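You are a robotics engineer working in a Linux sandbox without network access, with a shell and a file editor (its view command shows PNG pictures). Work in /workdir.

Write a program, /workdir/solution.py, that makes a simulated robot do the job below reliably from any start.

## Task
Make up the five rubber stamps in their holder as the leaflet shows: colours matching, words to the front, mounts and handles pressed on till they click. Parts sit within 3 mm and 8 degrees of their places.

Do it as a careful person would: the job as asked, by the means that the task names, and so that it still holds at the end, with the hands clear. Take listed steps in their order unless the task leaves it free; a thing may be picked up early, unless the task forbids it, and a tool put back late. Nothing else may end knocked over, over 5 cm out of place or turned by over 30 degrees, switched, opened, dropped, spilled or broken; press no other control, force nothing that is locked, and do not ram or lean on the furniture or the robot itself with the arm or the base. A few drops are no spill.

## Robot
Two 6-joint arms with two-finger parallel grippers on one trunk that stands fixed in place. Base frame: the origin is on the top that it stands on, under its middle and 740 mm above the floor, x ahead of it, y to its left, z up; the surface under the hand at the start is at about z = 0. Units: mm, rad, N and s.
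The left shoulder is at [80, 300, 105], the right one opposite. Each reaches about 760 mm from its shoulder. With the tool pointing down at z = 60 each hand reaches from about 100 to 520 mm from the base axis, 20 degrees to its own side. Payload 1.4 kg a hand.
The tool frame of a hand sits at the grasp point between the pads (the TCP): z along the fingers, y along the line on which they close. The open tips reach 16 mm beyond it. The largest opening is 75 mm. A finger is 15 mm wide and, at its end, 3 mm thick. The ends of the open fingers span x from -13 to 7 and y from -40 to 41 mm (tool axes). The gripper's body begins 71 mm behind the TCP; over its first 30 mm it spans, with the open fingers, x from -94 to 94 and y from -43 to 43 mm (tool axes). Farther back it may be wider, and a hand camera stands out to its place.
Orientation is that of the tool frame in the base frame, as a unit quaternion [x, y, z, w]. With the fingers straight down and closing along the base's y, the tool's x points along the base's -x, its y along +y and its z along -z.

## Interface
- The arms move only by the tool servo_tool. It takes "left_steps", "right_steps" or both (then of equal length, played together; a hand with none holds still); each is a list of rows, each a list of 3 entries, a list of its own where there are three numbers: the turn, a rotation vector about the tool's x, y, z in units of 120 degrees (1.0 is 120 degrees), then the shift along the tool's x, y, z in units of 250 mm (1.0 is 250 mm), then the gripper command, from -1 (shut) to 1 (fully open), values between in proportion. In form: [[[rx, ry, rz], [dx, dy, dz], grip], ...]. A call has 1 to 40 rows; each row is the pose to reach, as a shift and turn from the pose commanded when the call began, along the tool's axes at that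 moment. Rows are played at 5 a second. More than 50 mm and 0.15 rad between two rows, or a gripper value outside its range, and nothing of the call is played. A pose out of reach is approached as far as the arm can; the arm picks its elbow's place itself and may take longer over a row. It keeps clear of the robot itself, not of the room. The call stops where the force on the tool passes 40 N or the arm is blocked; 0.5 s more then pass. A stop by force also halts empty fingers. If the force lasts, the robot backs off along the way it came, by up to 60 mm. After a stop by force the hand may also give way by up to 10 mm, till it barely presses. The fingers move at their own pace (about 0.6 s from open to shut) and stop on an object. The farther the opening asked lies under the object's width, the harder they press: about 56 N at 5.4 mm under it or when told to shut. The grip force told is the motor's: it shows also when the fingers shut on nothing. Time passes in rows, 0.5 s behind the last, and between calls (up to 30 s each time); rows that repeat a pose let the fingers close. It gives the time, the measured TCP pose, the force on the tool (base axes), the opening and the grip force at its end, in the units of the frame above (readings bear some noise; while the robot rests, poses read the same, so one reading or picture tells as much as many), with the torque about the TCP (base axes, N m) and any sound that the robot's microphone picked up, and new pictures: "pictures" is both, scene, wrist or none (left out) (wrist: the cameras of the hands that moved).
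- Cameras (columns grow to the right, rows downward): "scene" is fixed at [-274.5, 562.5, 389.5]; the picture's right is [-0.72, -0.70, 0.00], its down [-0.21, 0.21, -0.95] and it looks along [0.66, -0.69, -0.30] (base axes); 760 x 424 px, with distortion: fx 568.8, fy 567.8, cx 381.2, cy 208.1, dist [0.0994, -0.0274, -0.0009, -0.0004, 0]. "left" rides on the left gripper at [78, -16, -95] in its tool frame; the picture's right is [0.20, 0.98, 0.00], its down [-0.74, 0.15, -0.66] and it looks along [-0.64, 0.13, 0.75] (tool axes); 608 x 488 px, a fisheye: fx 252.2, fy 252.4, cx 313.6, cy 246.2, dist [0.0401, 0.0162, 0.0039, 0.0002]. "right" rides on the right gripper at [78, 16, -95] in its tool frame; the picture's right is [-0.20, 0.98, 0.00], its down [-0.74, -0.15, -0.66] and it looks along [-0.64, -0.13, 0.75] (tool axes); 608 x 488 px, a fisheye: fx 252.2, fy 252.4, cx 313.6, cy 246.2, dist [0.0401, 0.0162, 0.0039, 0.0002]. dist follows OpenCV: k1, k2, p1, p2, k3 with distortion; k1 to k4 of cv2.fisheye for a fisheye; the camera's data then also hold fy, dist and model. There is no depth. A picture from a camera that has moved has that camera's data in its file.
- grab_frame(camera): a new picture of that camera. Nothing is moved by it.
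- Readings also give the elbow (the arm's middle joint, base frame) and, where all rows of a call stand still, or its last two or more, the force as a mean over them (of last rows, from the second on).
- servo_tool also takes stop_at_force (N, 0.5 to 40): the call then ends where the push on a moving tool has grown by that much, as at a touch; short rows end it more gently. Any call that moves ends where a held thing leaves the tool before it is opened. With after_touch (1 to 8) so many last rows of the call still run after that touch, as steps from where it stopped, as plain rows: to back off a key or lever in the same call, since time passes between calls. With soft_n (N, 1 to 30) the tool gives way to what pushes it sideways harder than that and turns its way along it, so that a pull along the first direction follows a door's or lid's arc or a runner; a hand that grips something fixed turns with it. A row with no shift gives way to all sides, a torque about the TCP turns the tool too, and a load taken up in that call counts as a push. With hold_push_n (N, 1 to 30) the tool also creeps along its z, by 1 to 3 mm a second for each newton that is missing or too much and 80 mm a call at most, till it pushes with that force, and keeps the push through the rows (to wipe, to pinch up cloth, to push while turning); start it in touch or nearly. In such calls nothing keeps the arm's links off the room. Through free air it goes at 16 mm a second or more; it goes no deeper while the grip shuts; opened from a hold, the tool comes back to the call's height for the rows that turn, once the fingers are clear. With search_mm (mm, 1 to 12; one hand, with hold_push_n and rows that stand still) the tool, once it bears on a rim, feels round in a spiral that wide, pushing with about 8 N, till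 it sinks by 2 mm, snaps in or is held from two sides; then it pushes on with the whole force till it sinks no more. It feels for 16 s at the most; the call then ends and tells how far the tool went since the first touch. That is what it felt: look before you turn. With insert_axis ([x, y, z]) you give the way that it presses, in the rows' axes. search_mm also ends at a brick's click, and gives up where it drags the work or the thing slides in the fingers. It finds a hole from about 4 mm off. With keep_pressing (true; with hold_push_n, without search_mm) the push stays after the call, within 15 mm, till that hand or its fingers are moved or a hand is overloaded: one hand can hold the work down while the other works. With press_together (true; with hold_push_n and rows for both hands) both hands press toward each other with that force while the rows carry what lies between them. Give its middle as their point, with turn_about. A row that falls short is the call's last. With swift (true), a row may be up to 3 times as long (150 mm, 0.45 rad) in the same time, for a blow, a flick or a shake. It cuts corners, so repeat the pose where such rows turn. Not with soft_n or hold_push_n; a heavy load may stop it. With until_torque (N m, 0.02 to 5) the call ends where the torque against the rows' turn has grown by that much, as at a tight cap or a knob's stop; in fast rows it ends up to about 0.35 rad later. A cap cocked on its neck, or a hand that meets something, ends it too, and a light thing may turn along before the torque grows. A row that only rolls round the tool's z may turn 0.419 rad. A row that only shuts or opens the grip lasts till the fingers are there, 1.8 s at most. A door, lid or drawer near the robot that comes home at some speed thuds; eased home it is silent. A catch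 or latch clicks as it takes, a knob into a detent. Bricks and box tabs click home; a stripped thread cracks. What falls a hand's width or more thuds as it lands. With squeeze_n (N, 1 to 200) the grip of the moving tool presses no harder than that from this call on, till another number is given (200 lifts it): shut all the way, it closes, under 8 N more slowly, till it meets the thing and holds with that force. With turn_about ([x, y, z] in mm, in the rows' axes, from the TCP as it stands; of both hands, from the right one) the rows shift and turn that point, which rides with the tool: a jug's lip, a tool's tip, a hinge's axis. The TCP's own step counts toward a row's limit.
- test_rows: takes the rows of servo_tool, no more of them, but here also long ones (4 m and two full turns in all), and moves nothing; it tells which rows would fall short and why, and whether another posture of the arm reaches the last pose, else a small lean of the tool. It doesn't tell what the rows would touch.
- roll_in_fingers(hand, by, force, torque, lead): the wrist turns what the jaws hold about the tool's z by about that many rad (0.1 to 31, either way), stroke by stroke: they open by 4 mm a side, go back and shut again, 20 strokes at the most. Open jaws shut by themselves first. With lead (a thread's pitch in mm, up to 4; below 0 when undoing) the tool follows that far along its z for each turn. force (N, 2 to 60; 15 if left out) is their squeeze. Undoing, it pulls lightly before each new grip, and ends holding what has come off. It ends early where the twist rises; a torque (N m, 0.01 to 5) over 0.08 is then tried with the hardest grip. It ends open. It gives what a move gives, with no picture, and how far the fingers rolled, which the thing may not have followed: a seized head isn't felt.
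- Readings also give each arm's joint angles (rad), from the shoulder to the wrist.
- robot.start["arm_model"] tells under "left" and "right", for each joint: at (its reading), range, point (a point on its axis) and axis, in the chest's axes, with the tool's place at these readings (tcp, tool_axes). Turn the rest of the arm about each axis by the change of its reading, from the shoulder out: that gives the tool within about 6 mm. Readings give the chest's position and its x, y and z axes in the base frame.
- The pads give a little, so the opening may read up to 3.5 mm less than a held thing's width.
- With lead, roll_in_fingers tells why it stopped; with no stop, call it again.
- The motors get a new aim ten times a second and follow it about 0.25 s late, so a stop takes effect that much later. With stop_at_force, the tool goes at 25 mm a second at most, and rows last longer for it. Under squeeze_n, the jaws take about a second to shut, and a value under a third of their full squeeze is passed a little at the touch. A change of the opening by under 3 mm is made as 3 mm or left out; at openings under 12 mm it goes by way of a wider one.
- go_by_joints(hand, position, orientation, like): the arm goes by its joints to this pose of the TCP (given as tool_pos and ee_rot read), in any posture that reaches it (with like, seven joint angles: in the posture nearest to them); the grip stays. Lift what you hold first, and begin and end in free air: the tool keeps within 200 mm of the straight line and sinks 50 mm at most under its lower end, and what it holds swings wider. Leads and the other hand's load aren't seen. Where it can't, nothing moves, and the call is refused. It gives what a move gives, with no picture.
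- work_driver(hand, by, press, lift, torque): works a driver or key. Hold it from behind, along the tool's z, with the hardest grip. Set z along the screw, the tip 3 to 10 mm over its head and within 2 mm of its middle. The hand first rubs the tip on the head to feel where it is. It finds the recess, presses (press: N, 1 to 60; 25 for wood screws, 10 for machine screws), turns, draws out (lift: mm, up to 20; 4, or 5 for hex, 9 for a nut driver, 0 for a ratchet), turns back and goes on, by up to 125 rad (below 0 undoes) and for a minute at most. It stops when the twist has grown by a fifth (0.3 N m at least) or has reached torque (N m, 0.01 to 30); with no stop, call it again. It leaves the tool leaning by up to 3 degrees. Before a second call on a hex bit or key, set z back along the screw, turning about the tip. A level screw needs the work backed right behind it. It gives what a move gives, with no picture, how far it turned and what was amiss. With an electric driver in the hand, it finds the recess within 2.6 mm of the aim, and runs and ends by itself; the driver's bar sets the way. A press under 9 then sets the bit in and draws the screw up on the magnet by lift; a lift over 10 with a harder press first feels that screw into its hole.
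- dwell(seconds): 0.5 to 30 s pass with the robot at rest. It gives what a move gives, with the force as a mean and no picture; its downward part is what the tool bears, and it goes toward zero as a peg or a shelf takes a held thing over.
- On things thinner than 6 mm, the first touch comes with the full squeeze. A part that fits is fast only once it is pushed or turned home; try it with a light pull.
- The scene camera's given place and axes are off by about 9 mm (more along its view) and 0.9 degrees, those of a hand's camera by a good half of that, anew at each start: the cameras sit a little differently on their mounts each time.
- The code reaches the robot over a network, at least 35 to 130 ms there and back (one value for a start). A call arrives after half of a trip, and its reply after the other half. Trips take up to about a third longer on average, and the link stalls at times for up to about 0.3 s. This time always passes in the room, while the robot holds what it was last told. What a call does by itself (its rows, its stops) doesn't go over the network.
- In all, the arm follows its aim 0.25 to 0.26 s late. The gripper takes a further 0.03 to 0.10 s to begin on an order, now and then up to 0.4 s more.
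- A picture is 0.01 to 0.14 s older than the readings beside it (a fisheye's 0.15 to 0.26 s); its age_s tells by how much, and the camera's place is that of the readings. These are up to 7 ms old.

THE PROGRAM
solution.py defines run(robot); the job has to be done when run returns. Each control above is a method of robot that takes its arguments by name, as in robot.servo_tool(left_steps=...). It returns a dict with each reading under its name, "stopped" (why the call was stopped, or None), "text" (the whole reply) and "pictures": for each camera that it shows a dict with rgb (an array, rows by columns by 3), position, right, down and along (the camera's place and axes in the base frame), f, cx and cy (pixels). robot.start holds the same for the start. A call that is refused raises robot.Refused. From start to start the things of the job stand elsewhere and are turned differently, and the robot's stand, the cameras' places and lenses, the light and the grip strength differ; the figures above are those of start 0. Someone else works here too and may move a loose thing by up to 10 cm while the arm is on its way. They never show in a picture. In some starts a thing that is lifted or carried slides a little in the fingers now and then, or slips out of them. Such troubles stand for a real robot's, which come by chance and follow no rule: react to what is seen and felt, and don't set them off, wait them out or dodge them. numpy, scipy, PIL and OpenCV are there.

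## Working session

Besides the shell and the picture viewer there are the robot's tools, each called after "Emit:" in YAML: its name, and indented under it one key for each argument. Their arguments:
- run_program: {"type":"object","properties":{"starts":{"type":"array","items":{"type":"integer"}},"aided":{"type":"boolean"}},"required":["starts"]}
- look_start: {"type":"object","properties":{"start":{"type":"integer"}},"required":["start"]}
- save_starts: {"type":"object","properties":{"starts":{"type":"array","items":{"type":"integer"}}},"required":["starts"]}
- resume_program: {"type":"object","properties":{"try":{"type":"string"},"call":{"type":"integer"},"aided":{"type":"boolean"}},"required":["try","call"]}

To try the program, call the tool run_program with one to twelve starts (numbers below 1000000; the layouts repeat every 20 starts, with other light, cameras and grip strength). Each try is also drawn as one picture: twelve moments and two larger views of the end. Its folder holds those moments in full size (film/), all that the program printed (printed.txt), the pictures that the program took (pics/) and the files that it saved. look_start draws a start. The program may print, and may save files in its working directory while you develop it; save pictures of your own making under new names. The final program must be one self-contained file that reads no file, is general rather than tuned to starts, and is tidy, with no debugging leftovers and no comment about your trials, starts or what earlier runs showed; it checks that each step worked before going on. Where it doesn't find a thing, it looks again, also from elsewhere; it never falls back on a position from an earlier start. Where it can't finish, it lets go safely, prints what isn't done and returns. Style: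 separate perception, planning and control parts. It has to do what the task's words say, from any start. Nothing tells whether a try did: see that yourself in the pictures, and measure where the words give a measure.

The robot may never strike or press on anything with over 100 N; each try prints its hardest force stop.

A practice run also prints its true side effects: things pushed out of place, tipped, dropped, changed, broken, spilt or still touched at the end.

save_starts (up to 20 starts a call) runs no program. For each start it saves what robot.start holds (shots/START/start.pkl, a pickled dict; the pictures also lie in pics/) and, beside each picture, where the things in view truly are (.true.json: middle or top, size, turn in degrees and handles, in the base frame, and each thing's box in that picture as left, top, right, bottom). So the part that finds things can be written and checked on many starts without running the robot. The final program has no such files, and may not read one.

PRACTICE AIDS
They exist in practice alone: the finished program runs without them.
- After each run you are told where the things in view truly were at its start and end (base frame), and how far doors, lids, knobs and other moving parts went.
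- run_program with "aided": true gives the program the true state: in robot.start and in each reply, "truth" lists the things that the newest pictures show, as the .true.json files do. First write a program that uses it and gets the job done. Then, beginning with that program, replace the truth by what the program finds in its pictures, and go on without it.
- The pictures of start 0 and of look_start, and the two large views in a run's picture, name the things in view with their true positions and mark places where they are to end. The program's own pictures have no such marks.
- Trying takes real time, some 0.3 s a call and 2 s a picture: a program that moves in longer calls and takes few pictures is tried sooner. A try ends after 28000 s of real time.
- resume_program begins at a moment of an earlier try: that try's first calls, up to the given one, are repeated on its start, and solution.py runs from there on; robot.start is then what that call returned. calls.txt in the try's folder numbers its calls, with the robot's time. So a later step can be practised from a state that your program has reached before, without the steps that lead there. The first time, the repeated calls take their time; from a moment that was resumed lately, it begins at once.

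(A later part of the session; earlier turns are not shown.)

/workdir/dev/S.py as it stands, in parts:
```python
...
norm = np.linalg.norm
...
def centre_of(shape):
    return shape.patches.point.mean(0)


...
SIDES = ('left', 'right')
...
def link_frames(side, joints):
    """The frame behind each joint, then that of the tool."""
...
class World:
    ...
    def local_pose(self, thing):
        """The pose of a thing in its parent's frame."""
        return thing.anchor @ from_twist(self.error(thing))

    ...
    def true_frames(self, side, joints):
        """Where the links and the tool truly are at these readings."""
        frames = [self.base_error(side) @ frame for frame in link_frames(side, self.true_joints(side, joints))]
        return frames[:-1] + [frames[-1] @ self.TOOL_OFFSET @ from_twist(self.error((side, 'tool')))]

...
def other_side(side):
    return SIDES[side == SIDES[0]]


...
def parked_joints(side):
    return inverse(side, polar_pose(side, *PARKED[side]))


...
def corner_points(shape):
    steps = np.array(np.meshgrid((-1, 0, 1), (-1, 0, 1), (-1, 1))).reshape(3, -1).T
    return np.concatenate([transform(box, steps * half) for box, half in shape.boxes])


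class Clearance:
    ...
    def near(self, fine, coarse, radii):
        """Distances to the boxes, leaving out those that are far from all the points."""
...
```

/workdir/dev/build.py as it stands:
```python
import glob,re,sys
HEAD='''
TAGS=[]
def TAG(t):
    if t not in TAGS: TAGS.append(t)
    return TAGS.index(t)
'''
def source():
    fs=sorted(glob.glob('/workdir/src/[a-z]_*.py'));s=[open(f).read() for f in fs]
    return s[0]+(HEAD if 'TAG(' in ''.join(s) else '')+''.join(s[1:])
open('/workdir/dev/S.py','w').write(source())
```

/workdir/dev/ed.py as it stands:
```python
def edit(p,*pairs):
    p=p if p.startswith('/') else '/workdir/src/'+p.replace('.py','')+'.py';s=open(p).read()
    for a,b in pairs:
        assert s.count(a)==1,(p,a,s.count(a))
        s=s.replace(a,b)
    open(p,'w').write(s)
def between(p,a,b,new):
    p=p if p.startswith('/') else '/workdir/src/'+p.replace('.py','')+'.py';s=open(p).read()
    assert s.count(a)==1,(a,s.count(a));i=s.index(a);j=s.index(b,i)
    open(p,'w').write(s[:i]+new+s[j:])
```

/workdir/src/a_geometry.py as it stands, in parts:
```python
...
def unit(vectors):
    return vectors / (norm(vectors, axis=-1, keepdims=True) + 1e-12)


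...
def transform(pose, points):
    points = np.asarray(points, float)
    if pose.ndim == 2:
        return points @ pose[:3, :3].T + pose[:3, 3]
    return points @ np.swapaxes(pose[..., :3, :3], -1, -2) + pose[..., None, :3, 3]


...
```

```bash
cd /workdir/dev; cat > t43.py <<'E'
from common import *
from scipy.optimize import least_squares
def load():
    B=[];F=[];gi=0
    for f in sorted(glob.glob('/workdir/runs/02[1-9]_start*/probe.pkl')):
        for s,path,text,oj in pickle.load(open(f,'rb')):
            m=re.search(r'\(row (\d+): ([^;)]*)',text);g=gi+(s=='left')
            if s=='left': path=path*(-1,1,1,1,-1,-1)+(0,0,0,0,np.pi,0)
            k=int(m[1])-1 if m else len(path)
            if m and 'meet' in m[2] and k>10: B.append(np.r_[(path[k]+path[k-1])/2,g]);F.append(np.r_[path[max(k-5,0)],g])
            elif k>10: F+=[np.r_[path[k-1],g],np.r_[path[k-6],g]]
        gi+=2
    return np.array(B),np.array(F),gi
def seg(a,b,c,d):
    u,v,w=b-a,d-c,a-c;A=(u*u).sum(-1)+1e-6;Bq=(u*v).sum(-1);C=(v*v).sum(-1)+1e-6;D=(u*w).sum(-1);E=(v*w).sum(-1)
    s=np.clip((Bq*E-C*D)/(A*C-Bq*Bq+1e-6),0,1);t=np.clip((Bq*s+E)/C,0,1);s=np.clip((Bq*t-D)/A,0,1)
    n=w+u*s[...,None]-v*t[...,None];return n,s,t
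MOV=[('rail',6,(-75,0,-86),(75,0,-86),30),('motor',6,(-44,0,-110),(-44,0,-150),36),('cam',6,(84,16,-104),(70,16,-108),25),('f1',6,(0,38,10),(-20,45,-60),15),('f2',6,(0,-38,10),(-20,-45,-60),15),
 ('railb',6,(-44,-45,-86),(-44,45,-86),25),('wrist',3,(5,0,5),(60,0,-65),42),('fore',2,(55,0,55),(200,0,60),36)]
STA=[('post',-1,(0,0,0),(0,0,60),55),('pole',-1,(0,0,105),(-150,0,460),30),('base',-1,(60,-300,0),(60,-300,100),50),('upper',1,(0,0,0),(0,0,260),40),('sh',0,(20,-20,0),(20,20,0),45),('obase',-1,(60,300,0),(60,300,100),50)]
class Model:
    def __init__(s,MOV,STA,ng): s.M,s.S=MOV,STA;s.x=np.r_[np.concatenate([np.r_[c[2],c[3],c[4]] for c in MOV+STA]).astype(float),np.zeros(3*ng)];s.x0=s.x.copy();s.n=len(MOV)+len(STA)
    def prep(s,D):
        fr=link_frames('right',D[:,:6]);fr.append(np.broadcast_to(np.eye(4),fr[0].shape));return np.stack([fr[c[1]] for c in s.M+s.S],1),D[:,6].astype(int)
    def gap(s,x,P,jac=False):
        T,g=P;p=x[:7*s.n].reshape(-1,7);off=x[7*s.n:].reshape(-1,3)[g];m=len(s.M)
        a=(T[...,:3,:3]@p[:,:3,None])[...,0]+T[...,:3,3];b=(T[...,:3,:3]@p[:,3:6,None])[...,0]+T[...,:3,3]
        o=(T[:,0,:3,:3]@off[...,None])[...,0];a[:,:m]+=o[:,None];b[:,:m]+=o[:,None]
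        n,u,v=seg(a[:,:m,None],b[:,:m,None],a[:,None,m:],b[:,None,m:]);d=norm(n,axis=-1);G=d-p[:m,None,6]-p[None,m:,6]
        for i,c in enumerate(s.M):
            for j,e in enumerate(s.S):
                if c[1]<4 and e[1]>=0: G[:,i,j]=500
        k=G.reshape(len(G),-1).argmin(1);i,j=k//len(s.S),k%len(s.S);r=np.arange(len(G));s.last=(i,j)
        if not jac: return G[r,i,j]
        n=n[r,i,j]/(d[r,i,j,None]+1e-9);u=u[r,i,j,None];v=v[r,i,j,None];J=np.zeros((len(G),s.n,7))
        na=(n[:,None]@T[r,i,:3,:3])[:,0];nb=-(n[:,None]@T[r,m+j,:3,:3])[:,0]
        J[r,i]=np.c_[na*(1-u),na*u,-np.ones(len(G))];J[r,m+j]=np.c_[nb*(1-v),nb*v,-np.ones(len(G))]
        O=np.zeros((len(G),(len(x)-7*s.n)//3,3));O[r,g]=(n[:,None]@T[:,0,:3,:3])[:,0]
        return G[r,i,j],np.c_[J.reshape(len(G),-1),O.reshape(len(G),-1)]
    def fit(s,B,F,iters=40,scales=(15,6,3)):
        PB,PF=s.prep(B),s.prep(F);W=np.r_[np.tile([.05]*6+[.1],s.n),np.full(len(s.x)-7*s.n,.6)]
        for sc in scales:
            lam=1.
            for it in range(iters):
                g,J=s.gap(s.x,PB,True);h,K=s.gap(s.x,PF,True);k=h<0;r=np.r_[g,h[k]];J=np.r_[J,K[k]];w=1/(1+(r/sc)**2)
                H=J.T@(J*w[:,None])+np.diag(W**2);dx=-np.linalg.solve(H+np.eye(len(H))*2,J.T@(w*r)+W**2*(s.x-s.x0));s.x+=np.clip(dx,-5,5)
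        s.show(B)
    def show(s,B):
        g=s.gap(s.x,s.prep(B));i,j=s.last;print('pct',np.percentile(g,[0,1,5,25,50,75,95,99,100]).round(1))
        for k,c in enumerate(s.M+s.S):
            m=(i==k) if k<len(s.M) else j==k-len(s.M);print(c[0],c[1],s.x[7*k:7*k+7].round(),m.sum(),np.percentile(g[m],[1,10,90,99]).round() if m.any() else '')
        print(s.x[7*s.n:].reshape(-1,3).round(1).tolist())
if __name__=='__main__':
    B,F,ng=load();print(len(B),len(F));M=Model(MOV,STA,ng);M.fit(B,F,25);pickle.dump(M.x,open('self.pkl','wb'))
E
time OMP_NUM_THREADS=2 python t43.py
```

```text
5048 5360
pct [-16.5  -9.2  -5.6  -1.9   0.    2.2   6.7  19.2  61.3]
rail 6 [ -96.   22.  -93.   76.    5. -106.    6.] 175 [-7. -4.  3. 10.]
motor 6 [ -40.   -0. -109.  -26.    1. -137.   35.] 8 [-3. -2.  2.  2.]
cam 6 [  87.   20. -110.   78.   16. -116.   17.] 988 [-6. -3.  3.  6.]
f1 6 [ -6.  31.  -1.  -4.  50. -60.  20.] 1792 [-10.  -4.   5.  10.]
f2 6 [ -2. -35.   3.  -0. -54. -68.  13.] 660 [-8. -3.  4. 11.]
railb 6 [-72. -53. -67. -75.  48. -62.  24.] 1246 [-10.  -5.   6.  29.]
wrist 3 [-12.  36.  -9.  84.  11. -86.  17.] 144 [-8. -3.  3. 11.]
fore 2 [ 55.  -7.  56. 206.   4.  54.  35.] 35 [-5. -4.  5. 12.]
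post -1 [14.  3. 33. -7. -1. 75. 35.] 1714 [-10.  -5.   6.  17.]
pole -1 [  -8.   -1.  118. -134.    0.  467.   14.] 1671 [-8. -4.  5. 26.]
base -1 [  65. -372.   37.   65. -222.   35.   34.] 340 [-13.  -5.   5.  13.]
upper 1 [  4.  -5.  32. -53.  10. 252.  37.] 260 [-6. -3.  3.  6.]
sh 0 [11. -9. -2. 22.  2. -3. 41.] 1053 [-5. -3.  3.  7.]
obase -1 [ 61. 299.  -0.  20. 279.  83.  66.] 10 [-11.  -2.  16.  20.]
[[0.8, -0.8, 1.7], [-0.8, -1.7, -1.7], [0.8, -0.3, 0.4], [0.0, -1.5, 0.2], [-0.5, -1.1, 0.1], [0.2, -1.5, 1.4], [-0.8, -2.2, -0.9], [0.2, -1.0, 1.6]]
real	0m11.835s
user	0m18.558s
sys	0m0.992s
```

```bash
cd /workdir/dev; cat > t44.py <<'E'
from t43 import *
B,F,ng=load();rng=np.random.default_rng(0)
def cur(M): 
    p=M.x[:7*M.n].reshape(-1,7);L=[(c[0],c[1],q[:3],q[3:6],q[6]) for c,q in zip(M.M+M.S,p)];return L[:len(M.M)],L[len(M.M):]
def loss(M):
    g=M.gap(M.x,M.prep(B));h=np.minimum(M.gap(M.x,M.prep(F)),0);return (np.log1p((g/4)**2)*np.where(g>0,1.5,1)).mean()+np.log1p((h/4)**2).mean()
Model.show_=Model.show;Model.show=lambda s,B:None
MOV=[('rail',6,(-96,22,-93),(76,5,-106),8),('motor',6,(-44,0,-110),(-44,0,-150),30),('cam',6,(87,20,-110),(78,16,-116),17),('f1',6,(0,40,10),(0,50,-60),14),('f2',6,(0,-40,10),(0,-50,-60),14),
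 ('f1b',6,(-5,38,10),(-60,42,-50),12),('f2b',6,(-5,-38,10),(-60,-42,-50),12),('railb',6,(-72,-50,-75),(-72,50,-75),22),('railc',6,(-15,-50,-85),(-15,50,-85),18),('w5',4,(-30,0,0),(30,0,0),30),('w4',3,(0,-30,0),(0,30,0),28),('w45',3,(60,0,-10),(70,0,-80),22),('fore',2,(55,0,55),(200,0,60),33)]
STA=[('post',-1,(0,0,10),(0,0,20),48),('post2',-1,(0,0,50),(0,0,90),34),('pole',-1,(-8,0,118),(-134,0,467),14),('plate',-1,(65,-372,20),(65,-222,20),30),('base',-1,(60,-300,20),(60,-300,70),42),('upper',1,(4,0,32),(-20,0,252),35),('sh',0,(11,-9,-2),(22,9,-3),41)]
M=Model(MOV,STA,ng);M.fit(B,F,20);best=loss(M);print(best)
t0=time.time()
while time.time()-t0<400:
    m,s=cur(M);g=M.gap(M.x,M.prep(B));i,j=M.last;k=rng.choice(len(g),p=np.abs(g)**1.5/(np.abs(g)**1.5).sum());L,q=(m,i[k]) if rng.random()<.55 else (s,j[k]);c=L[q]
    jig=lambda c:(c[0],c[1],c[2]+rng.normal(0,14,3),c[3]+rng.normal(0,14,3),c[4]-6)
    mode=rng.random();cnt=np.bincount(i if L is m else j,minlength=len(L))
    if mode<.6: L[q]=jig(c);L.append(jig(c));drop=[x for x in range(len(cnt)) if cnt[x]<12]
    else: L[q]=jig(c);drop=[]
    for x in drop[::-1]:
        if x!=q and L[x][0]!='fore': L.pop(x)
    N=Model(m,s,ng);N.x[7*N.n:]=M.x[7*M.n:];N.fit(B[::2],F[::2],6,(8,4));N.fit(B,F,4,(4,));l=loss(N)
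    if l+.012*N.n<best+.012*M.n: M,best=N,l;print(round(l,3),N.n,end='; ',flush=True)
M.show_(B);pickle.dump((cur(M),M.x[7*M.n:]),open('self.pkl','wb'))
E
time OMP_NUM_THREADS=2 python t44.py
```

```text
0.41046329002026033
0.412 19; 0.409 19; 0.409 19; 0.409 19; 0.409 19; 0.391 20; 0.384 20; 0.375 20; 0.375 20; 0.373 20; 0.371 20; 0.37 20; 0.369 20; 0.369 20; 0.369 20; 0.368 20; 0.365 20; 0.363 20; 0.362 20; 0.345 21; 0.339 21; 0.337 21; 0.314 22; 0.312 22; 0.308 22; 0.289 23; 0.286 23; 0.284 23; 0.283 23; 0.27 24; pct [-13.4  -5.6  -3.3  -1.    0.1   1.3   3.6   6.3  30.6]
rail 6 [ -86.  -23.  -93.   80.   18. -120.   14.] 295 [-5. -1.  3.  5.]
cam 6 [  84.   19. -102.   91.   20. -113.   18.] 930 [-6. -3.  3.  6.]
f1 6 [-16.  36.   5.   4.  59. -61.  13.] 519 [-4. -2.  2.  6.]
f2 6 [  1. -38.   7.   4. -59. -67.  14.] 578 [-5. -3.  3.  6.]
f1b 6 [  5.  37.   7. -91.  59. -64.  13.] 814 [-6. -2.  3.  6.]
railb 6 [-133.  -90.  -89. -109.   69.  -45.   -9.] 245 [-8. -1.  2.  5.]
railc 6 [-29. -62. -63. -22.  59. -65.  14.] 396 [-4. -1.  3.  5.]
w4 3 [ 8. -9.  5. 25.  7. 24. 34.] 13 [-4. -2.  3.  4.]
w45 3 [ 94. -43. -18.  87.  17. -92.  14.] 128 [-5. -2.  2.  6.]
fore 2 [ 56. -16.  61. 222.  10.  71.  15.] 30 [-2. -1.  2. 10.]
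f2b 6 [ -8. -34.   3. -89. -55. -57.  15.] 140 [-5. -2.  4. 10.]
railb 6 [-92. -70. -96. -85.  59. -57.  14.] 470 [-5. -2.  3.  6.]
f1b 6 [  5.  49. -31. -63.  60. -64.  13.] 490 [-5. -2.  2.  5.]
post -1 [17. -9. 29. 13. 14. 29. 27.] 389 [-7. -3.  3.  6.]
post2 -1 [-10.  -5.  44.  -3.  -1.  78.  25.] 788 [-6. -3.  3.  6.]
pole -1 [  66.   32.   59. -177.   21.  520.  -12.] 290 [-2. -1.  2.  6.]
plate -1 [  68. -375.   38.   67. -221.   37.   27.] 329 [-9. -3.  4. 10.]
upper 1 [  1.  -3.  31. -55.  -3. 245.  36.] 274 [-5. -3.  3.  6.]
sh 0 [ -0. -13.   5.  19. -31.   1.  15.] 99 [-6. -3.  3.  4.]
pole -1 [  12.   -1.   55. -136.   -2.  472.   10.] 1169 [-5. -2.  2.  5.]
sh 0 [ 20.   2.  -4.   9.  17. -13.  38.] 945 [-5. -2.  2.  5.]
pole -1 [  93.    4.  131. -191.   25.  482.  -13.] 222 [-1. -1.  3. 11.]
pole -1 [  73.   21.  102. -144.   57.  523.  -13.] 304 [-2. -1.  3.  6.]
pole -1 [  93.   46.   77. -170.   36.  468.  -13.] 239 [-1. -1.  2.  6.]
[[-0.1, 0.5, 1.0], [-1.0, -0.3, -1.8], [0.9, 1.0, -0.2], [0.5, 0.1, -0.4], [-0.7, 0.5, -0.1], [0.4, 0.3, 1.2], [-0.5, -0.6, 0.2], [0.5, 0.7, 0.5]]
real	6m56.617s
user	9m51.119s
sys	0m33.908s
```

```bash
cd /workdir/dev; cat > t45.py <<'E'
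from t43 import *
B,F,ng=load();(m,s),off=pickle.load(open('self.pkl','rb'));M=Model(m,s,ng);M.x[7*M.n:]=off
P=M.prep(B);g=M.gap(M.x,P);i,j=M.last;T=P[0];p=M.x[:7*M.n].reshape(-1,7);r=np.arange(len(g));mm=len(m)
a=(T[...,:3,:3]@p[:,:3,None])[...,0]+T[...,:3,3];b=(T[...,:3,:3]@p[:,3:6,None])[...,0]+T[...,:3,3]
n,u,v=seg(a[r,i],b[r,i],a[r,mm+j],b[r,mm+j]);c=a[r,i]+(b[r,i]-a[r,i])*u[:,None]-unit(n)*p[i,6,None]
left=B[:,6]%2==1;post=np.array([s[k][0][:2]=='po' for k in j]);im=np.full((700,1200,3),255,np.uint8)
for q,l,ii in zip(c[post],left[post],i[post]):
    y=-q[1] if l else q[1];col=(255,0,0) if l else (0,0,255)
    if m[ii][1]<5: col=(0,160,0)
    cv2.circle(im,(int(350+q[0]*1.3),int(680-q[2]*1.3)),1,col,-1);cv2.circle(im,(int(900-y*1.3),int(680-q[2]*1.3)),1,col,-1)
for x in(-100,0,100):
    for o in (350,900): cv2.line(im,(int(o+x*1.3),0),(int(o+x*1.3),700),(200,200,200))
for z in range(0,500,100): cv2.line(im,(0,int(680-z*1.3)),(1200,int(680-z*1.3)),(200,200,200))
cv2.imwrite('../pics/m.png',im)
E
python t45.py
```

```text
(no output)
```

View /workdir/pics/m.png

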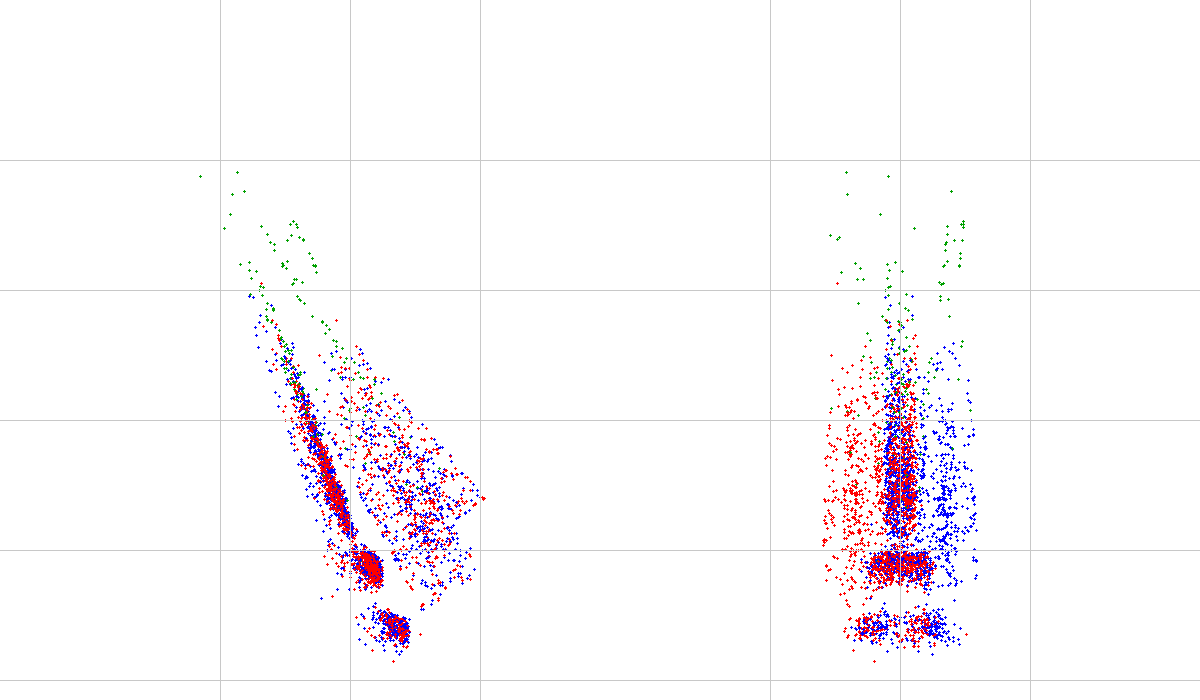

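```bash
cd /workdir/dev; cat >> t45.py <<'E'
cl=np.array([s[k][4]<0 for k in j]);print(cl.sum());print('moving',[(m[k][0],int((i[cl]==k).sum())) for k in range(mm)])
Jc=B[cl,:6];print(np.percentile(Jc/DEG,[1,25,50,75,99],axis=0).round())
fr=link_frames('right',Jc);im=np.full((1000,1500,3),255,np.uint8)
pole=np.array([(12-.355*(z-55),0,z) for z in np.arange(55,470,4.)])
for row,(f,zc) in enumerate(((6,-80),(3,-60))):
    Q=transform(inv(fr[f]),pole);Qa=transform(inv(link_frames('right',B[post&~cl,:6])[f]),pole)
    for col,(ax,lo) in enumerate((((0,1),2),((0,2),1),((1,2),0))):
        for QQ,cc in ((Qa[::3],(0,0,0)),(Q,(0,0,255))):
            pts=QQ.reshape(-1,3);pts=pts[np.abs(pts[:,lo]-(zc if lo==2 else 0 if lo==1 else -30))<15]
            for q in pts:
                x,y=q[ax[0]],q[ax[1]]-(zc if ax[1]==2 else 0)
                if abs(x)<240 and abs(y)<240: im[int(row*500+250+y),int(col*500+250+x)]=cc
cv2.imwrite('../pics/m.png',im)
E
python t45.py
```

```text
1055
moving [('rail', 211), ('cam', 11), ('f1', 28), ('f2', 26), ('f1b', 88), ('railb', 0), ('railc', 239), ('w4', 11), ('w45', 40), ('fore', 30), ('f2b', 63), ('railb', 208), ('f1b', 100)]
[[ 74. -19.  62.  11.  63. -90.]
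 [ 85.   1.  91.  53.  85. -39.]
 [ 89.  11. 103.  63.  92.  -2.]
 [ 94.  21. 114.  72. 100.  32.]
 [108.  40. 142.  83. 126.  99.]]
```

View /workdir/pics/m.png

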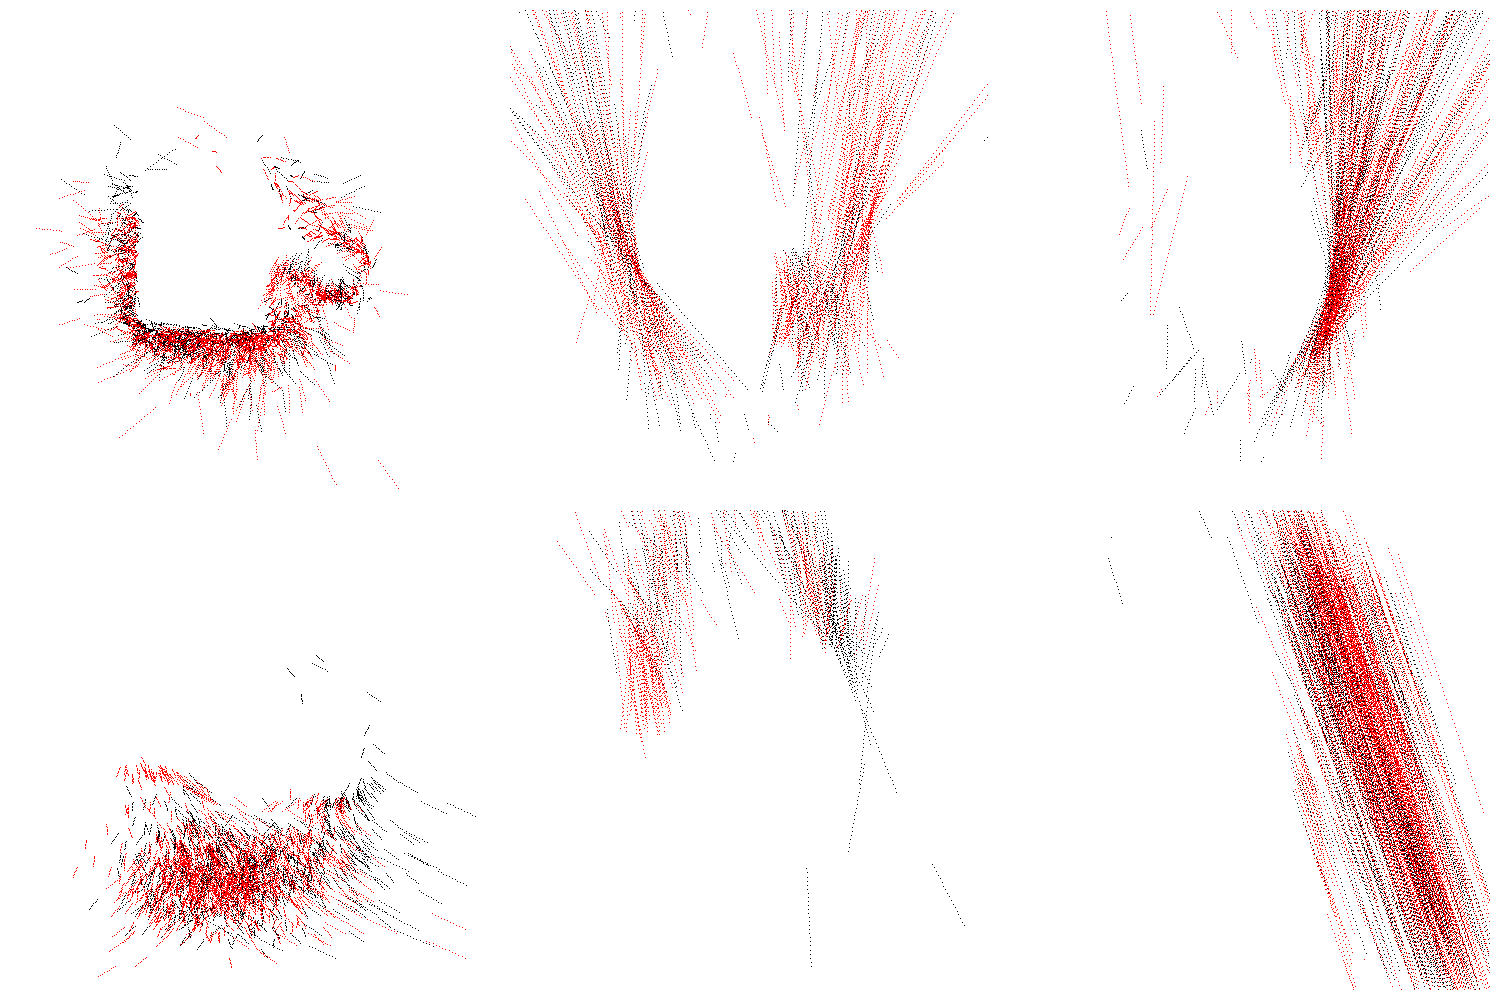

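```bash
cd /workdir/dev; python - <<'E'
from ed import *
edit('/workdir/dev/t43.py',("s.x+=np.clip(dx,-5,5)","s.x+=np.clip(dx,-5,5);s.x[6:7*s.n:7]=np.maximum(s.x[6:7*s.n:7],6)"))
between('/workdir/dev/t44.py',"MOV=[","M=Model(MOV","""MOV=[('stick',6,(-10,0,-125),(78,16,-112),10),('cam',6,(84,19,-102),(90,20,-113),16),('f1',6,(2,38,7),(4,59,-64),12),('f2',6,(2,-38,7),(4,-59,-64),12),
 ('f1b',6,(0,37,7),(-89,57,-62),12),('f2b',6,(0,-37,7),(-89,-57,-62),12),('railb',6,(-88,-62,-75),(-88,62,-75),12),('railc',6,(-10,-60,-70),(-10,60,-70),14),('s1',6,(0,58,-64),(-85,58,-70),12),('s2',6,(0,-58,-64),(-85,-58,-70),12),('w4',3,(8,-9,5),(25,7,24),34),('w45',3,(80,0,-20),(80,0,-90),25),('fore',2,(55,0,55),(220,0,65),22)]
STA=[('post',-1,(0,0,10),(0,0,30),44),('post2',-1,(0,0,50),(0,0,80),28),('pole',-1,(12,0,55),(-136,0,472),14),('plate',-1,(67,-375,37),(67,-221,37),27),('upper',1,(1,0,31),(-50,0,245),36),('sh',0,(20,2,-4),(9,17,-13),38)]
""")
edit('/workdir/dev/t44.py',("<400","<240"),("c[4]-6)","max(c[4]-5,7))"))
E
time OMP_NUM_THREADS=2 python t44.py
```

```text
0.3997169939031857
0.398 19; 0.398 19; 0.396 19; 0.395 19; 0.394 19; 0.393 19; 0.393 19; 0.392 19; 0.392 19; pct [-14.6  -6.6  -4.   -1.5   0.    1.5   4.2  20.3  59. ]
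stick 6 [ -12.    7. -113.   81.   12. -116.   16.] 175 [-8. -4.  3.  6.]
cam 6 [  83.   20. -104.   90.   21. -114.   21.] 1003 [-6. -3.  3.  6.]
f1 6 [  4.  49. -32. -44.  48. -31.  16.] 410 [-4. -3.  3.  6.]
f2 6 [  4. -37.   9.   6. -60. -67.  12.] 515 [-7. -3.  3.  6.]
f1b 6 [ -8.  45.  11. -85.  51. -56.   7.] 307 [-6. -3.  3.  6.]
f2b 6 [-10. -41.   9. -83. -61. -57.   9.] 40 [-5. -3.  5. 13.]
railb 6 [-86. -56. -88. -87.  56. -60.  18.] 724 [-6. -3.  4. 29.]
railc 6 [-16. -54. -73.   4.  61. -60.  14.] 418 [-5. -2.  2.  4.]
s1 6 [-17.  43. -64. -70.  42. -61.  31.] 549 [-6. -3.  3. 25.]
s2 6 [ -5. -49. -66. -82. -50. -63.  24.] 254 [-5. -2.  3. 39.]
w45 3 [ 87. -31. -55.  85.  13. -91.  20.] 124 [-5. -3.  3. 24.]
fore 2 [ 58. -18.  56. 263.  22.  47.  36.] 55 [-6. -4.  4. 11.]
f1 6 [  7.  41.   9.   1.  34. -46.  11.] 474 [-8. -3.  3.  7.]
post -1 [  0.  -0.  22. -16. -18.  -1.  45.] 635 [-8. -4.  3.  8.]
post2 -1 [-7. -6. 50. -2. -0. 78. 24.] 1053 [-5. -3.  3. 21.]
pole -1 [  11.   -1.   61. -140.    1.  488.    9.] 1707 [-6. -3.  3. 28.]
plate -1 [  66. -374.   37.   66. -221.   34.   28.] 343 [-10.  -4.   4.   9.]
upper 1 [  4.  -4.  32. -53.  -1. 244.  33.] 267 [-5. -3.  3.  6.]
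sh 0 [18.  3. -5.  6. -7. -4. 39.] 1043 [-6. -3.  2.  5.]
[[0.4, -0.6, 1.9], [-1.6, -1.5, -1.1], [0.4, 0.2, 0.5], [-0.1, -1.0, 0.5], [-1.0, -0.7, 0.9], [-0.2, -1.0, 2.0], [-1.0, -1.9, 0.4], [-0.0, -0.7, 1.6]]
real	4m14.148s
user	6m31.678s
sys	0m17.062s
```

```bash
cd /workdir/dev; cat > t46.py <<'E'
from t43 import *
B,F,ng=load();(m,s),off=pickle.load(open('self.pkl','rb'));M=Model(m,s,ng);M.x[7*M.n:]=off
g=M.gap(M.x,M.prep(B));i,j=M.last;k=np.flatnonzero(g>11);print(len(k))
for q in k[::3]:
    fr=link_frames('right',B[q,:6]);print(int(B[q,6]),'%3.0f'%g[q],m[i[q]][0],s[j[q]][0],(B[q,:6]/DEG).round(),fr[-1][:3,3].round())
E
python t46.py
```

```text
85
1  20 railb post2 [ 86.  15. 106.  71.  90. -88.] [124. -23.  53.]
1  15 railb post2 [ 85.  14. 112.  60.  96. -89.] [148. -14.  32.]
1  27 railb pole [ 94.  -3. 100.  70.  97. -84.] [103.   9. 170.]
0  18 f1 plate [ 84. -32. 132.  74.  79. -68.] [  81. -162.  100.]
3  26 s2 post2 [ 82.  -0. 126.  50.  93. -94.] [149. -33.  39.]
2  22 railb pole [ 88.  -6. 118.  59.  87. -66.] [ 99. -36.  89.]
5  15 s2 post2 [ 93.  -4. 121.  60. 102. -84.] [127. -42.  81.]
5  18 s1 post2 [ 84.  10. 107.  57.  82. -91.] [115.  37.  69.]
4  51 s2 pole [ 77. -20. 139.  41.  70. -73.] [ 96. -56.  52.]
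4  17 railb pole [ 88.   1. 107.  50.  96. -68.] [128.  45. 125.]
4  20 f1b plate [ 68. -31. 139.  67.  86. -84.] [ 145. -171.   69.]
4  54 s2 pole [ 80.  -9. 118.  69.  74. -72.] [ 92. -81.  96.]
4  42 s1 post [ 76. -11. 141.  32.  86. -79.] [153. -50.  20.]
4  35 cam post2 [ 92.  49.  58.  77.  81. -10.] [ 28. 111.  27.]
4  26 railb pole [ 92.  -8. 114.  69.  87. -61.] [ 83. -63. 114.]
4  23 s1 pole [ 80.  -4. 122.  47.  74. -72.] [106.  -8.  65.]
4  18 f1 sh [ 87. -42. 135.  71.  81. -67.] [  84. -163.  107.]
7  15 railb pole [ 92.  -1. 121.  54. 105. -85.] [133. -20.  75.]
7  34 s2 pole [ 83.  -6. 118.  61.  81. -93.] [110. -28.  91.]
7  59 railc pole [ 94.  33.  59.  78.  90. -33.] [ 54. 120. 139.]
7  19 f1 sh [ 98. -43. 136.  75.  94. -79.] [  96. -164.  114.]
7  11 w45 pole [119.   2. 118.  67.  76.  30.] [ -93. -152.   73.]
6  24 railb post [ 87.  18. 107.  38.  98. -68.] [143.  85.  38.]
6  12 railb pole [ 99.  -4. 110.  73. 102. -54.] [ 93. -57. 129.]
6  28 railb pole [ 94. -15. 120.  62.  89. -60.] [ 79. -62. 115.]
6  19 s2 pole [ 94. -14. 122.  62.  86. -58.] [ 68. -75.  98.]
6  20 s1 post2 [ 93.  13. 102.  49. 102. -64.] [114.  74.  88.]
6  34 railb pole [ 91. -22. 132.  45.  90. -64.] [ 95. -42.  99.]
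6  25 s1 post2 [ 88.  24.  95.  54.  93. -65.] [121.  80.  43.]
```

```bash
cd /workdir/dev; cat > t46.py <<'E'
from t43 import *
B,F,ng=load();(m,s),off=pickle.load(open('self.pkl','rb'));M=Model(m,s,ng);n=0
for f in sorted(glob.glob('/workdir/runs/022_start*/probe.pkl')):
    for sd,path,text,oj in pickle.load(open(f,'rb')):
        mm=re.search(r'\(row (\d+): the arm would meet',text)
        if not mm or int(mm[1])<12: continue
        if sd=='left': path=path*(-1,1,1,1,-1,-1)+(0,0,0,0,np.pi,0)
        k=int(mm[1])-1;g=M.gap(M.x,M.prep(np.c_[path,0*path[:,0]]))
        if g[k]>15 and n<9:
            n+=1;print(sd,text[27:70],'...',text[text.index('('):][:110]);print('  ',g.round().astype(int)[5:],(path[8]/DEG).round(),(path[-1]/DEG).round())
E
python t46.py
```

```text
left  row 29, 30, 31, 32, 33, 34, 35, 36, 37, 38 ... (row 29: the arm would meet the robot's body; short by 6.0 mm and 0.035 rad; no clear posture reaches the last
   [133 120  91  91  87  83  79  75  71  67  64  60  56  52  49  45  42  39  36  33  30  28  25  23  21  20  18  17  16  16  12   7   2  -2  -7] [ 79.  39.  82.  71. 123. -17.] [107.  44.  75.  67. 119. -52.]
left  row 35, 36, 37, 38, 39, 40 (row 35: the ar ... (row 35: the arm would meet the other arm; short by 3.0 mm and 0.0 rad; no clear posture reaches the last pose
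   [117 103  90  90  85  81  77  73  69  65  61  57  53  49  45  42  38  35  31  28  25  23  21  19  17  16  16  16  16  17  19  20  21  22  24] [ 75.  36.  67.  82. 120.  27.] [ 95.  50.  58.  78. 106.  33.]
left  row 21, 26, 27, 28, 29, 30, 31, 32, 33, 34 ... (row 21: the arm would meet the robot's body; short by 4.0 mm and 3.979 rad; no clear posture reaches the last
   [ 75  65  56  56  52  48  45  41  38  35  32  30  27  24  21  18  15  11   7   2  -2  -6 -11 -15 -20 -24 -26 -21 -16 -17 -18 -21 -25 -28 -29] [ 73.   9. 110.  52.  85. -81.] [ 104.   10.  101.   65.   78. -108.]
left  row 18, 25, 26, 27, 28, 29, 30, 31, 32, 33 ... (row 18: the arm would meet the robot's body; short by 4.0 mm and 4.294 rad; no clear posture reaches the last
   [ 99  75  51  51  47  43  38  34  30  26  23  19  15  12   9   6   3   1  -1  -2  -3  -5  -7  -8  -8  -9  -9 -10 -10 -16 -21 -26 -32 -37 -42] [ 81.  21.  93.  54.  85. -80.] [ 109.   16.  106.   42.   91. -108.]
left  row 16, 21, 22, 23, 24, 25, 26, 27, 28, 29 ... (row 16: the arm would meet the robot's body; short by 7.0 mm and 5.794 rad; no clear posture reaches the last
   [ 89  74  58  58  54  50  47  43  39  34  29  24  18  12   6   0  -5 -10 -14 -18 -23 -26 -21 -27 -33 -32 -28 -25 -21 -23 -17 -13 -17 -19 -21] [ 83. -19. 112.  56.  76. -83.] [ 109.  -10.  132.   30.   70. -103.]
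right : row 18, 30, 31, 32, 33, 34, 35, 36, 37, 3 ... (row 18: the arm would meet the robot's body; short by 4.0 mm and 3.56 rad; no clear posture reaches the last 
   [ 53  54  56  56  57  58  58  57  55  54  54  53  50  46  42  38  34  30  26  22  19  15  12   7   2  -1  -4  -8 -10 -11 -16 -17 -18 -20 -20] [ 70. -16. 139.  43.  75. -71.] [ 96. -30. 140.  34.  56. -79.]
right : row 24, 34, 35, 36, 37, 38, 39, 40 (row 2 ... (row 24: the arm would meet the robot's body; short by 6.0 mm and 5.149 rad; no clear posture reaches the last
   [ 99  82  66  66  62  59  55  52  48  45  42  39  36  33  30  27  24  21  19  17  14  12  10   8   8   9   5   0  -5 -10 -15 -20 -25 -30 -35] [ 84.  17.  90.  60.  92. -52.] [114.  36.  71.  73.  88. -60.]
right : row 18, 27, 28, 29, 30, 31, 32, 33, 34, 3 ... (row 18: the arm would meet the robot's body; short by 5.0 mm and 3.822 rad; no clear posture reaches the last
   [ 75  66  58  58  53  48  44  40  38  35  33  31  28  26  23  21  18  15  13   8   3  -2  -5  -7  -7  -6  -8 -16 -23 -26 -25 -24 -23 -22 -22] [ 76.  -4. 117.  47.  89. -73.] [110.   1. 123.  83.  93. -55.]
right : row 20, 28, 29, 30, 31, 32, 33, 34, 35, 3 ... (row 20: the arm would meet the robot's body; short by 4.0 mm and 3.805 rad; no clear posture reaches the last
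   [ 76  65  55  55  49  44  40  36  32  29  27  25  23  21  20  19  17  14  11   7   4   1  -3  -7 -10 -16 -22 -28 -28 -24 -20 -14 -13 -14 -15] [ 73.   6. 113.  53.  91. -68.] [108.   5. 115.  79.  94. -66.]
```

```bash
cd /workdir/dev; python - <<'E'
from ed import *
edit('/workdir/dev/t43.py',("            if m and 'meet' in m[2] and k>10:","            z=re.search(r'mm and ([\\d.]+) rad',text)\n            if z and float(z[1])>.5: continue\n            if m and 'body' in m[2] and k>10:"))
E
cat > t47.py <<'E'
from t43 import *
B,F,ng=load()
MOV=[('stick',6,(-10,5,-115),(80,14,-115),14),('cam',6,(83,20,-104),(90,21,-114),20),('f1',6,(4,38,8),(4,59,-64),12),('f2',6,(4,-38,8),(4,-59,-64),12),
 ('f1b',6,(0,40,7),(-85,55,-57),10),('f2b',6,(0,-40,7),(-85,-55,-57),10),('railb',6,(-86,-56,-75),(-86,56,-75),18),('railc',6,(-10,-60,-70),(-10,60,-70),14),('s1',6,(-10,48,-64),(-80,48,-64),25),('s2',6,(-10,-48,-64),(-80,-48,-64),25),('w45',3,(85,-20,-55),(85,13,-91),22),('fore',2,(55,0,55),(250,0,55),34)]
STA=[('post',-1,(0,0,0),(0,0,22),45),('post2',-1,(0,0,50),(0,0,80),24),('pole',-1,(11,0,61),(-140,0,488),10),('plate',-1,(66,-375,36),(66,-221,36),28),('upper',1,(4,0,32),(-50,0,245),34),('sh',0,(18,2,-4),(6,-7,-4),39)]
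M=Model(MOV,STA,ng);M.fit(B,F,30,(6,4))
E
python t47.py
```

```text
pct [-15.4  -6.7  -4.   -1.5   0.    1.4   3.6   5.9  35.6]
stick 6 [ -10.   12. -122.   76.   10. -110.   14.] 190 [-7. -4.  3.  6.]
cam 6 [  83.   20. -105.   90.   21. -114.   19.] 982 [-6. -3.  3.  6.]
f1 6 [  5.  39.  10.   6.  62. -62.  10.] 1054 [-7. -3.  3.  5.]
f2 6 [  3. -37.  10.   5. -59. -67.  11.] 528 [-7. -3.  3.  6.]
f1b 6 [ -7.  38.   8. -74.  60. -65.  13.] 488 [-6. -3.  3.  5.]
f2b 6 [ -8. -35.   3. -80. -55. -63.  14.] 40 [-5. -2.  2.  8.]
railb 6 [-84. -57. -84. -88.  56. -60.  16.] 603 [-6. -3.  2.  5.]
railc 6 [ -8. -60. -71. -22.  62. -69.  11.] 52 [-4. -2.  2.  3.]
s1 6 [ -6.  50. -61. -77.  50. -59.  22.] 564 [-6. -3.  3.  5.]
s2 6 [ -6. -49. -66. -81. -49. -63.  22.] 217 [-5. -2.  2.  5.]
w45 3 [ 86. -26. -62.  84.  13. -91.  19.] 119 [-5. -3.  3.  4.]
fore 2 [ 58. -29.  64. 262.   3.  46.  49.] 54 [-6. -3.  4.  8.]
post -1 [-5. -5.  1.  1. -0. 21. 46.] 622 [-8. -4.  3.  6.]
post2 -1 [-11.  -3.  51.  -2.  -0.  79.  26.] 1014 [-5. -3.  3.  5.]
pole -1 [  11.   -1.   61. -140.    1.  488.   10.] 1614 [-5. -3.  3.  6.]
plate -1 [  67. -374.   39.   67. -221.   35.   28.] 335 [-10.  -4.   3.   9.]
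upper 1 [  4.  -4.  32. -52.   1. 245.  34.] 272 [-6. -3.  3.  6.]
sh 0 [18.  2. -5.  7. -7. -4. 41.] 1034 [-6. -3.  2.  5.]
[[0.7, -0.7, 1.9], [-1.3, -1.7, -1.2], [0.8, 0.1, 0.0], [0.2, -1.1, 0.4], [-0.7, -0.9, 0.5], [-0.0, -1.0, 1.9], [-0.8, -2.0, -0.1], [0.3, -0.8, 1.6]]
```

```bash
cd /workdir/dev; sed -n '/^def transform/,/^def /p;/^class Boxes/,$p' ../src/a_geometry.py | head -70; python - <<'E'
from ed import *
between('g_planning',"# Spheres as x, y, z","FINGER_TIPS","""# Spheres round the links in their own frames, as x, y, z and radius.
LINK_SPHERES = {2: np.array([(0, 0, 0, 48), (55, 0, 55, 48), (120, 0, 60, 38), (180, 0, 60, 38)]),
                3: np.array([(5, 0, 5, 50), (35, 0, -45, 42), (72, 0, -70, 46)]), 4: np.array([(0, 0, 0, 52)])}
# What the robot keeps apart by itself, as capsules: the link that each rides on, its two ends and its radius.
# Link 6 is the tool and link 7 the table; the capsules of the right arm are given.
INNER_CAPSULES = np.array([
    (7, -3, 0, 0, 0, 0, 21, 46), (7, -10, 0, 50, -2, 0, 79, 26), (7, 11, 0, 61, -140, 0, 488, 10),
    (7, 67, -374, 37, 67, -221, 37, 29), (7, 67, 374, 37, 67, 221, 37, 29),
    (0, 18, 0, -5, 7, -5, -4, 41), (1, 4, -3, 32, -52, 0, 245, 34)], float)
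OUTER_CAPSULES = np.array([
    (2, 58, 0, 60, 250, 0, 50, 42), (3, 85, -26, -62, 85, 13, -91, 20), (3, 5, 0, 5, 30, 0, -74, 32),
    (6, -10, 12, -122, 76, 10, -110, 14), (6, 83, 20, -105, 90, 21, -114, 19), (6, -86, -57, -75, -86, 57, -65, 17),
    *[(6, x0, sign * y0, z0, x1, sign * y1, z1, radius) for sign in (-1, 1) for x0, y0, z0, x1, y1, z1, radius
      in ((4, 38, 10, 5, 60, -64, 11), (-7, 37, 6, -77, 58, -64, 13), (-6, 50, -63, -79, 50, -61, 22))]], float)
SELF_MARGIN = 7.0
""")
between('g_planning',"def body_spheres","def corner_points",'''def place_capsules(side, capsules, frames):
    """Capsules as both ends and the radius, where the links have these frames."""
    links = np.stack([*frames, np.broadcast_to(np.eye(4), frames[0].shape)], -3)[..., capsules[:, 0].astype(int), :, :]
    ends = transform(links, capsules[:, 1:7].reshape(-1, 2, 3) * (1, 1 if side == 'right' else -1, 1))
    return ends[..., 0, :], ends[..., 1, :], capsules[:, 7]


def capsule_gap(these, those):
    """The least distance between two sets of capsules."""
    (a, b), (c, d) = (end[..., None, :] for end in these[:2]), (end[..., None, :, :] for end in those[:2])
    u, v, w = b - a, d - c, a - c
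    uu, uv, vv, uw, vw = ((p * q).sum(-1) for p, q in ((u, u), (u, v), (v, v), (u, w), (v, w)))
    s = np.clip((uv * vw - vv * uw) / (uu * vv - uv ** 2 + 1e-6), 0, 1)
    t = np.clip((uv * s + vw) / (vv + 1e-6), 0, 1)
    s = np.clip((uv * t - uw) / (uu + 1e-6), 0, 1)
    return (norm(w + u * s[..., None] - v * t[..., None], axis=-1) - these[2][:, None] - those[2]).min((-2, -1))


def self_gap(side, frames, outer=OUTER_CAPSULES):
    """How far the outer part of an arm is from its own inner part and from the robot's post."""
    return capsule_gap(place_capsules(side, outer, frames), place_capsules(side, INNER_CAPSULES, frames))


''')
between('g_planning',"        for thing in load:\n            points","    def near(",'''        self.outer = OUTER_CAPSULES
        for thing in load:
            points = transform(world.local_pose(thing), corner_points(thing.shape))
            self.hand, self.opens = np.r_[self.hand, np.c_[points, 0 * points[:, 0]]], np.r_[self.opens, 0 * points[:, 0]]
            ends = transform(world.local_pose(thing), centre_of(thing.shape) + np.outer((-18, 18), Z if thing.kind == 'handle' else X))
            self.outer = np.r_[self.outer, [(6, *(ends * (1, 1 if side == 'right' else -1, 1)).ravel(), 28)]]
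        other = other_side(side)
        frames = world.true_frames(other, parked_joints(other) if other_joints is None else other_joints)
        self.other_arm = place_capsules(other, np.r_[INNER_CAPSULES[-2:], OUTER_CAPSULES], frames)

    def at(self, joints, opening):
        """For each row of readings, the distance to things and the height of the lowest point.

        The robot keeps clear of itself by its readings, so that distance is reckoned both ways.
        """
        frames = self.world.true_frames(self.side, joints)
        hand = self.hand[:, :3] + Y * (self.opens * np.reshape(opening, (-1, 1)))[..., None]
        radii = np.concatenate([self.hand[:, 3]] + [spheres[:, 3] for spheres in LINK_SPHERES.values()])
        points = np.concatenate([transform(frames[6], hand)] + [transform(frames[i], s[:, :3]) for i, s in LINK_SPHERES.items()], 1)
        gaps = [(self.near(points[:, radii == 0], points[:, radii > 0], radii) - radii).min(1),
                self_gap(self.side, link_frames(self.side, joints)) - SELF_MARGIN,
                self_gap(self.side, frames, self.outer),
                capsule_gap(place_capsules(self.side, self.outer, frames), self.other_arm) - 5 * SELF_MARGIN]
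        gaps += [100 * norm((joints - barred) * (1, 1, 1, 0.5, 0.5, 0.2), axis=1) - 12 for barred in self.world.barred[self.side]]
        return np.min(gaps, axis=0), (points[..., 2] - radii).min(1)

''')
E
python build.py; cat > t48.py <<'E'
from t43 import *
B,F,ng=load()
for side in SIDES:
    f=lambda J:J[:,:6] if side=='right' else J[:,:6]*(-1,1,1,1,-1,-1)+(0,0,0,0,np.pi,0)
    g=self_gap(side,link_frames(side,f(B)));print(np.percentile(g,[0,1,5,25,50,75,95,99,99.7,100]).round(1))
    print(np.percentile(self_gap(side,link_frames(side,f(F))),[0,1,5]).round(1),self_gap(side,link_frames(side,parked_joints(side))))
E
python t48.py
```

```text
def transform(pose, points):
    points = np.asarray(points, float)
    if pose.ndim == 2:
        return points @ pose[:3, :3].T + pose[:3, 3]
    return points @ np.swapaxes(pose[..., :3, :3], -1, -2) + pose[..., None, :3, 3]


def moved(pose, offset):
class Boxes:
    """Oriented boxes that hide things from a camera and stand in the way of an arm."""

    def __init__(self, boxes):
        self.inverse = inv(np.reshape([pose for pose, _ in boxes], (-1, 4, 4)))
        self.half = np.reshape([half for _, half in boxes], (-1, 1, 3))

    def distance(self, points):
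        """Signed distance of each point to the nearest box."""
        excess = np.abs(transform(self.inverse, points.reshape(-1, 3))) - self.half
        signed = norm(np.maximum(excess, 0), axis=-1) + np.minimum(excess.max(-1), 0)
        return signed.min(0, initial=1e3).reshape(points.shape[:-1])

    def hide(self, eye, points):
        """Whether a box lies between the eye and each point."""
        start = transform(self.inverse, eye[None])
        step = transform(self.inverse, points + unit(eye - points) * 1.5) - start + 1e-9
        one, other = (-self.half - start) / step, (self.half - start) / step
        enter = np.maximum(np.minimum(one, other).max(-1), 0)
        leave = np.minimum(np.maximum(one, other).min(-1), 1)
        return (enter < leave).any(0)


[-14.9  -7.2  -4.7  -1.7   0.1   1.8   4.6   6.8   8.8  13.2]
[-7.6  2.5  7.3] 62.643353320113334
[-14.9  -7.2  -4.7  -1.7   0.1   1.8   4.6   6.8   8.8  13.2]
[-7.6  2.5  7.3] 62.17656573621974
```

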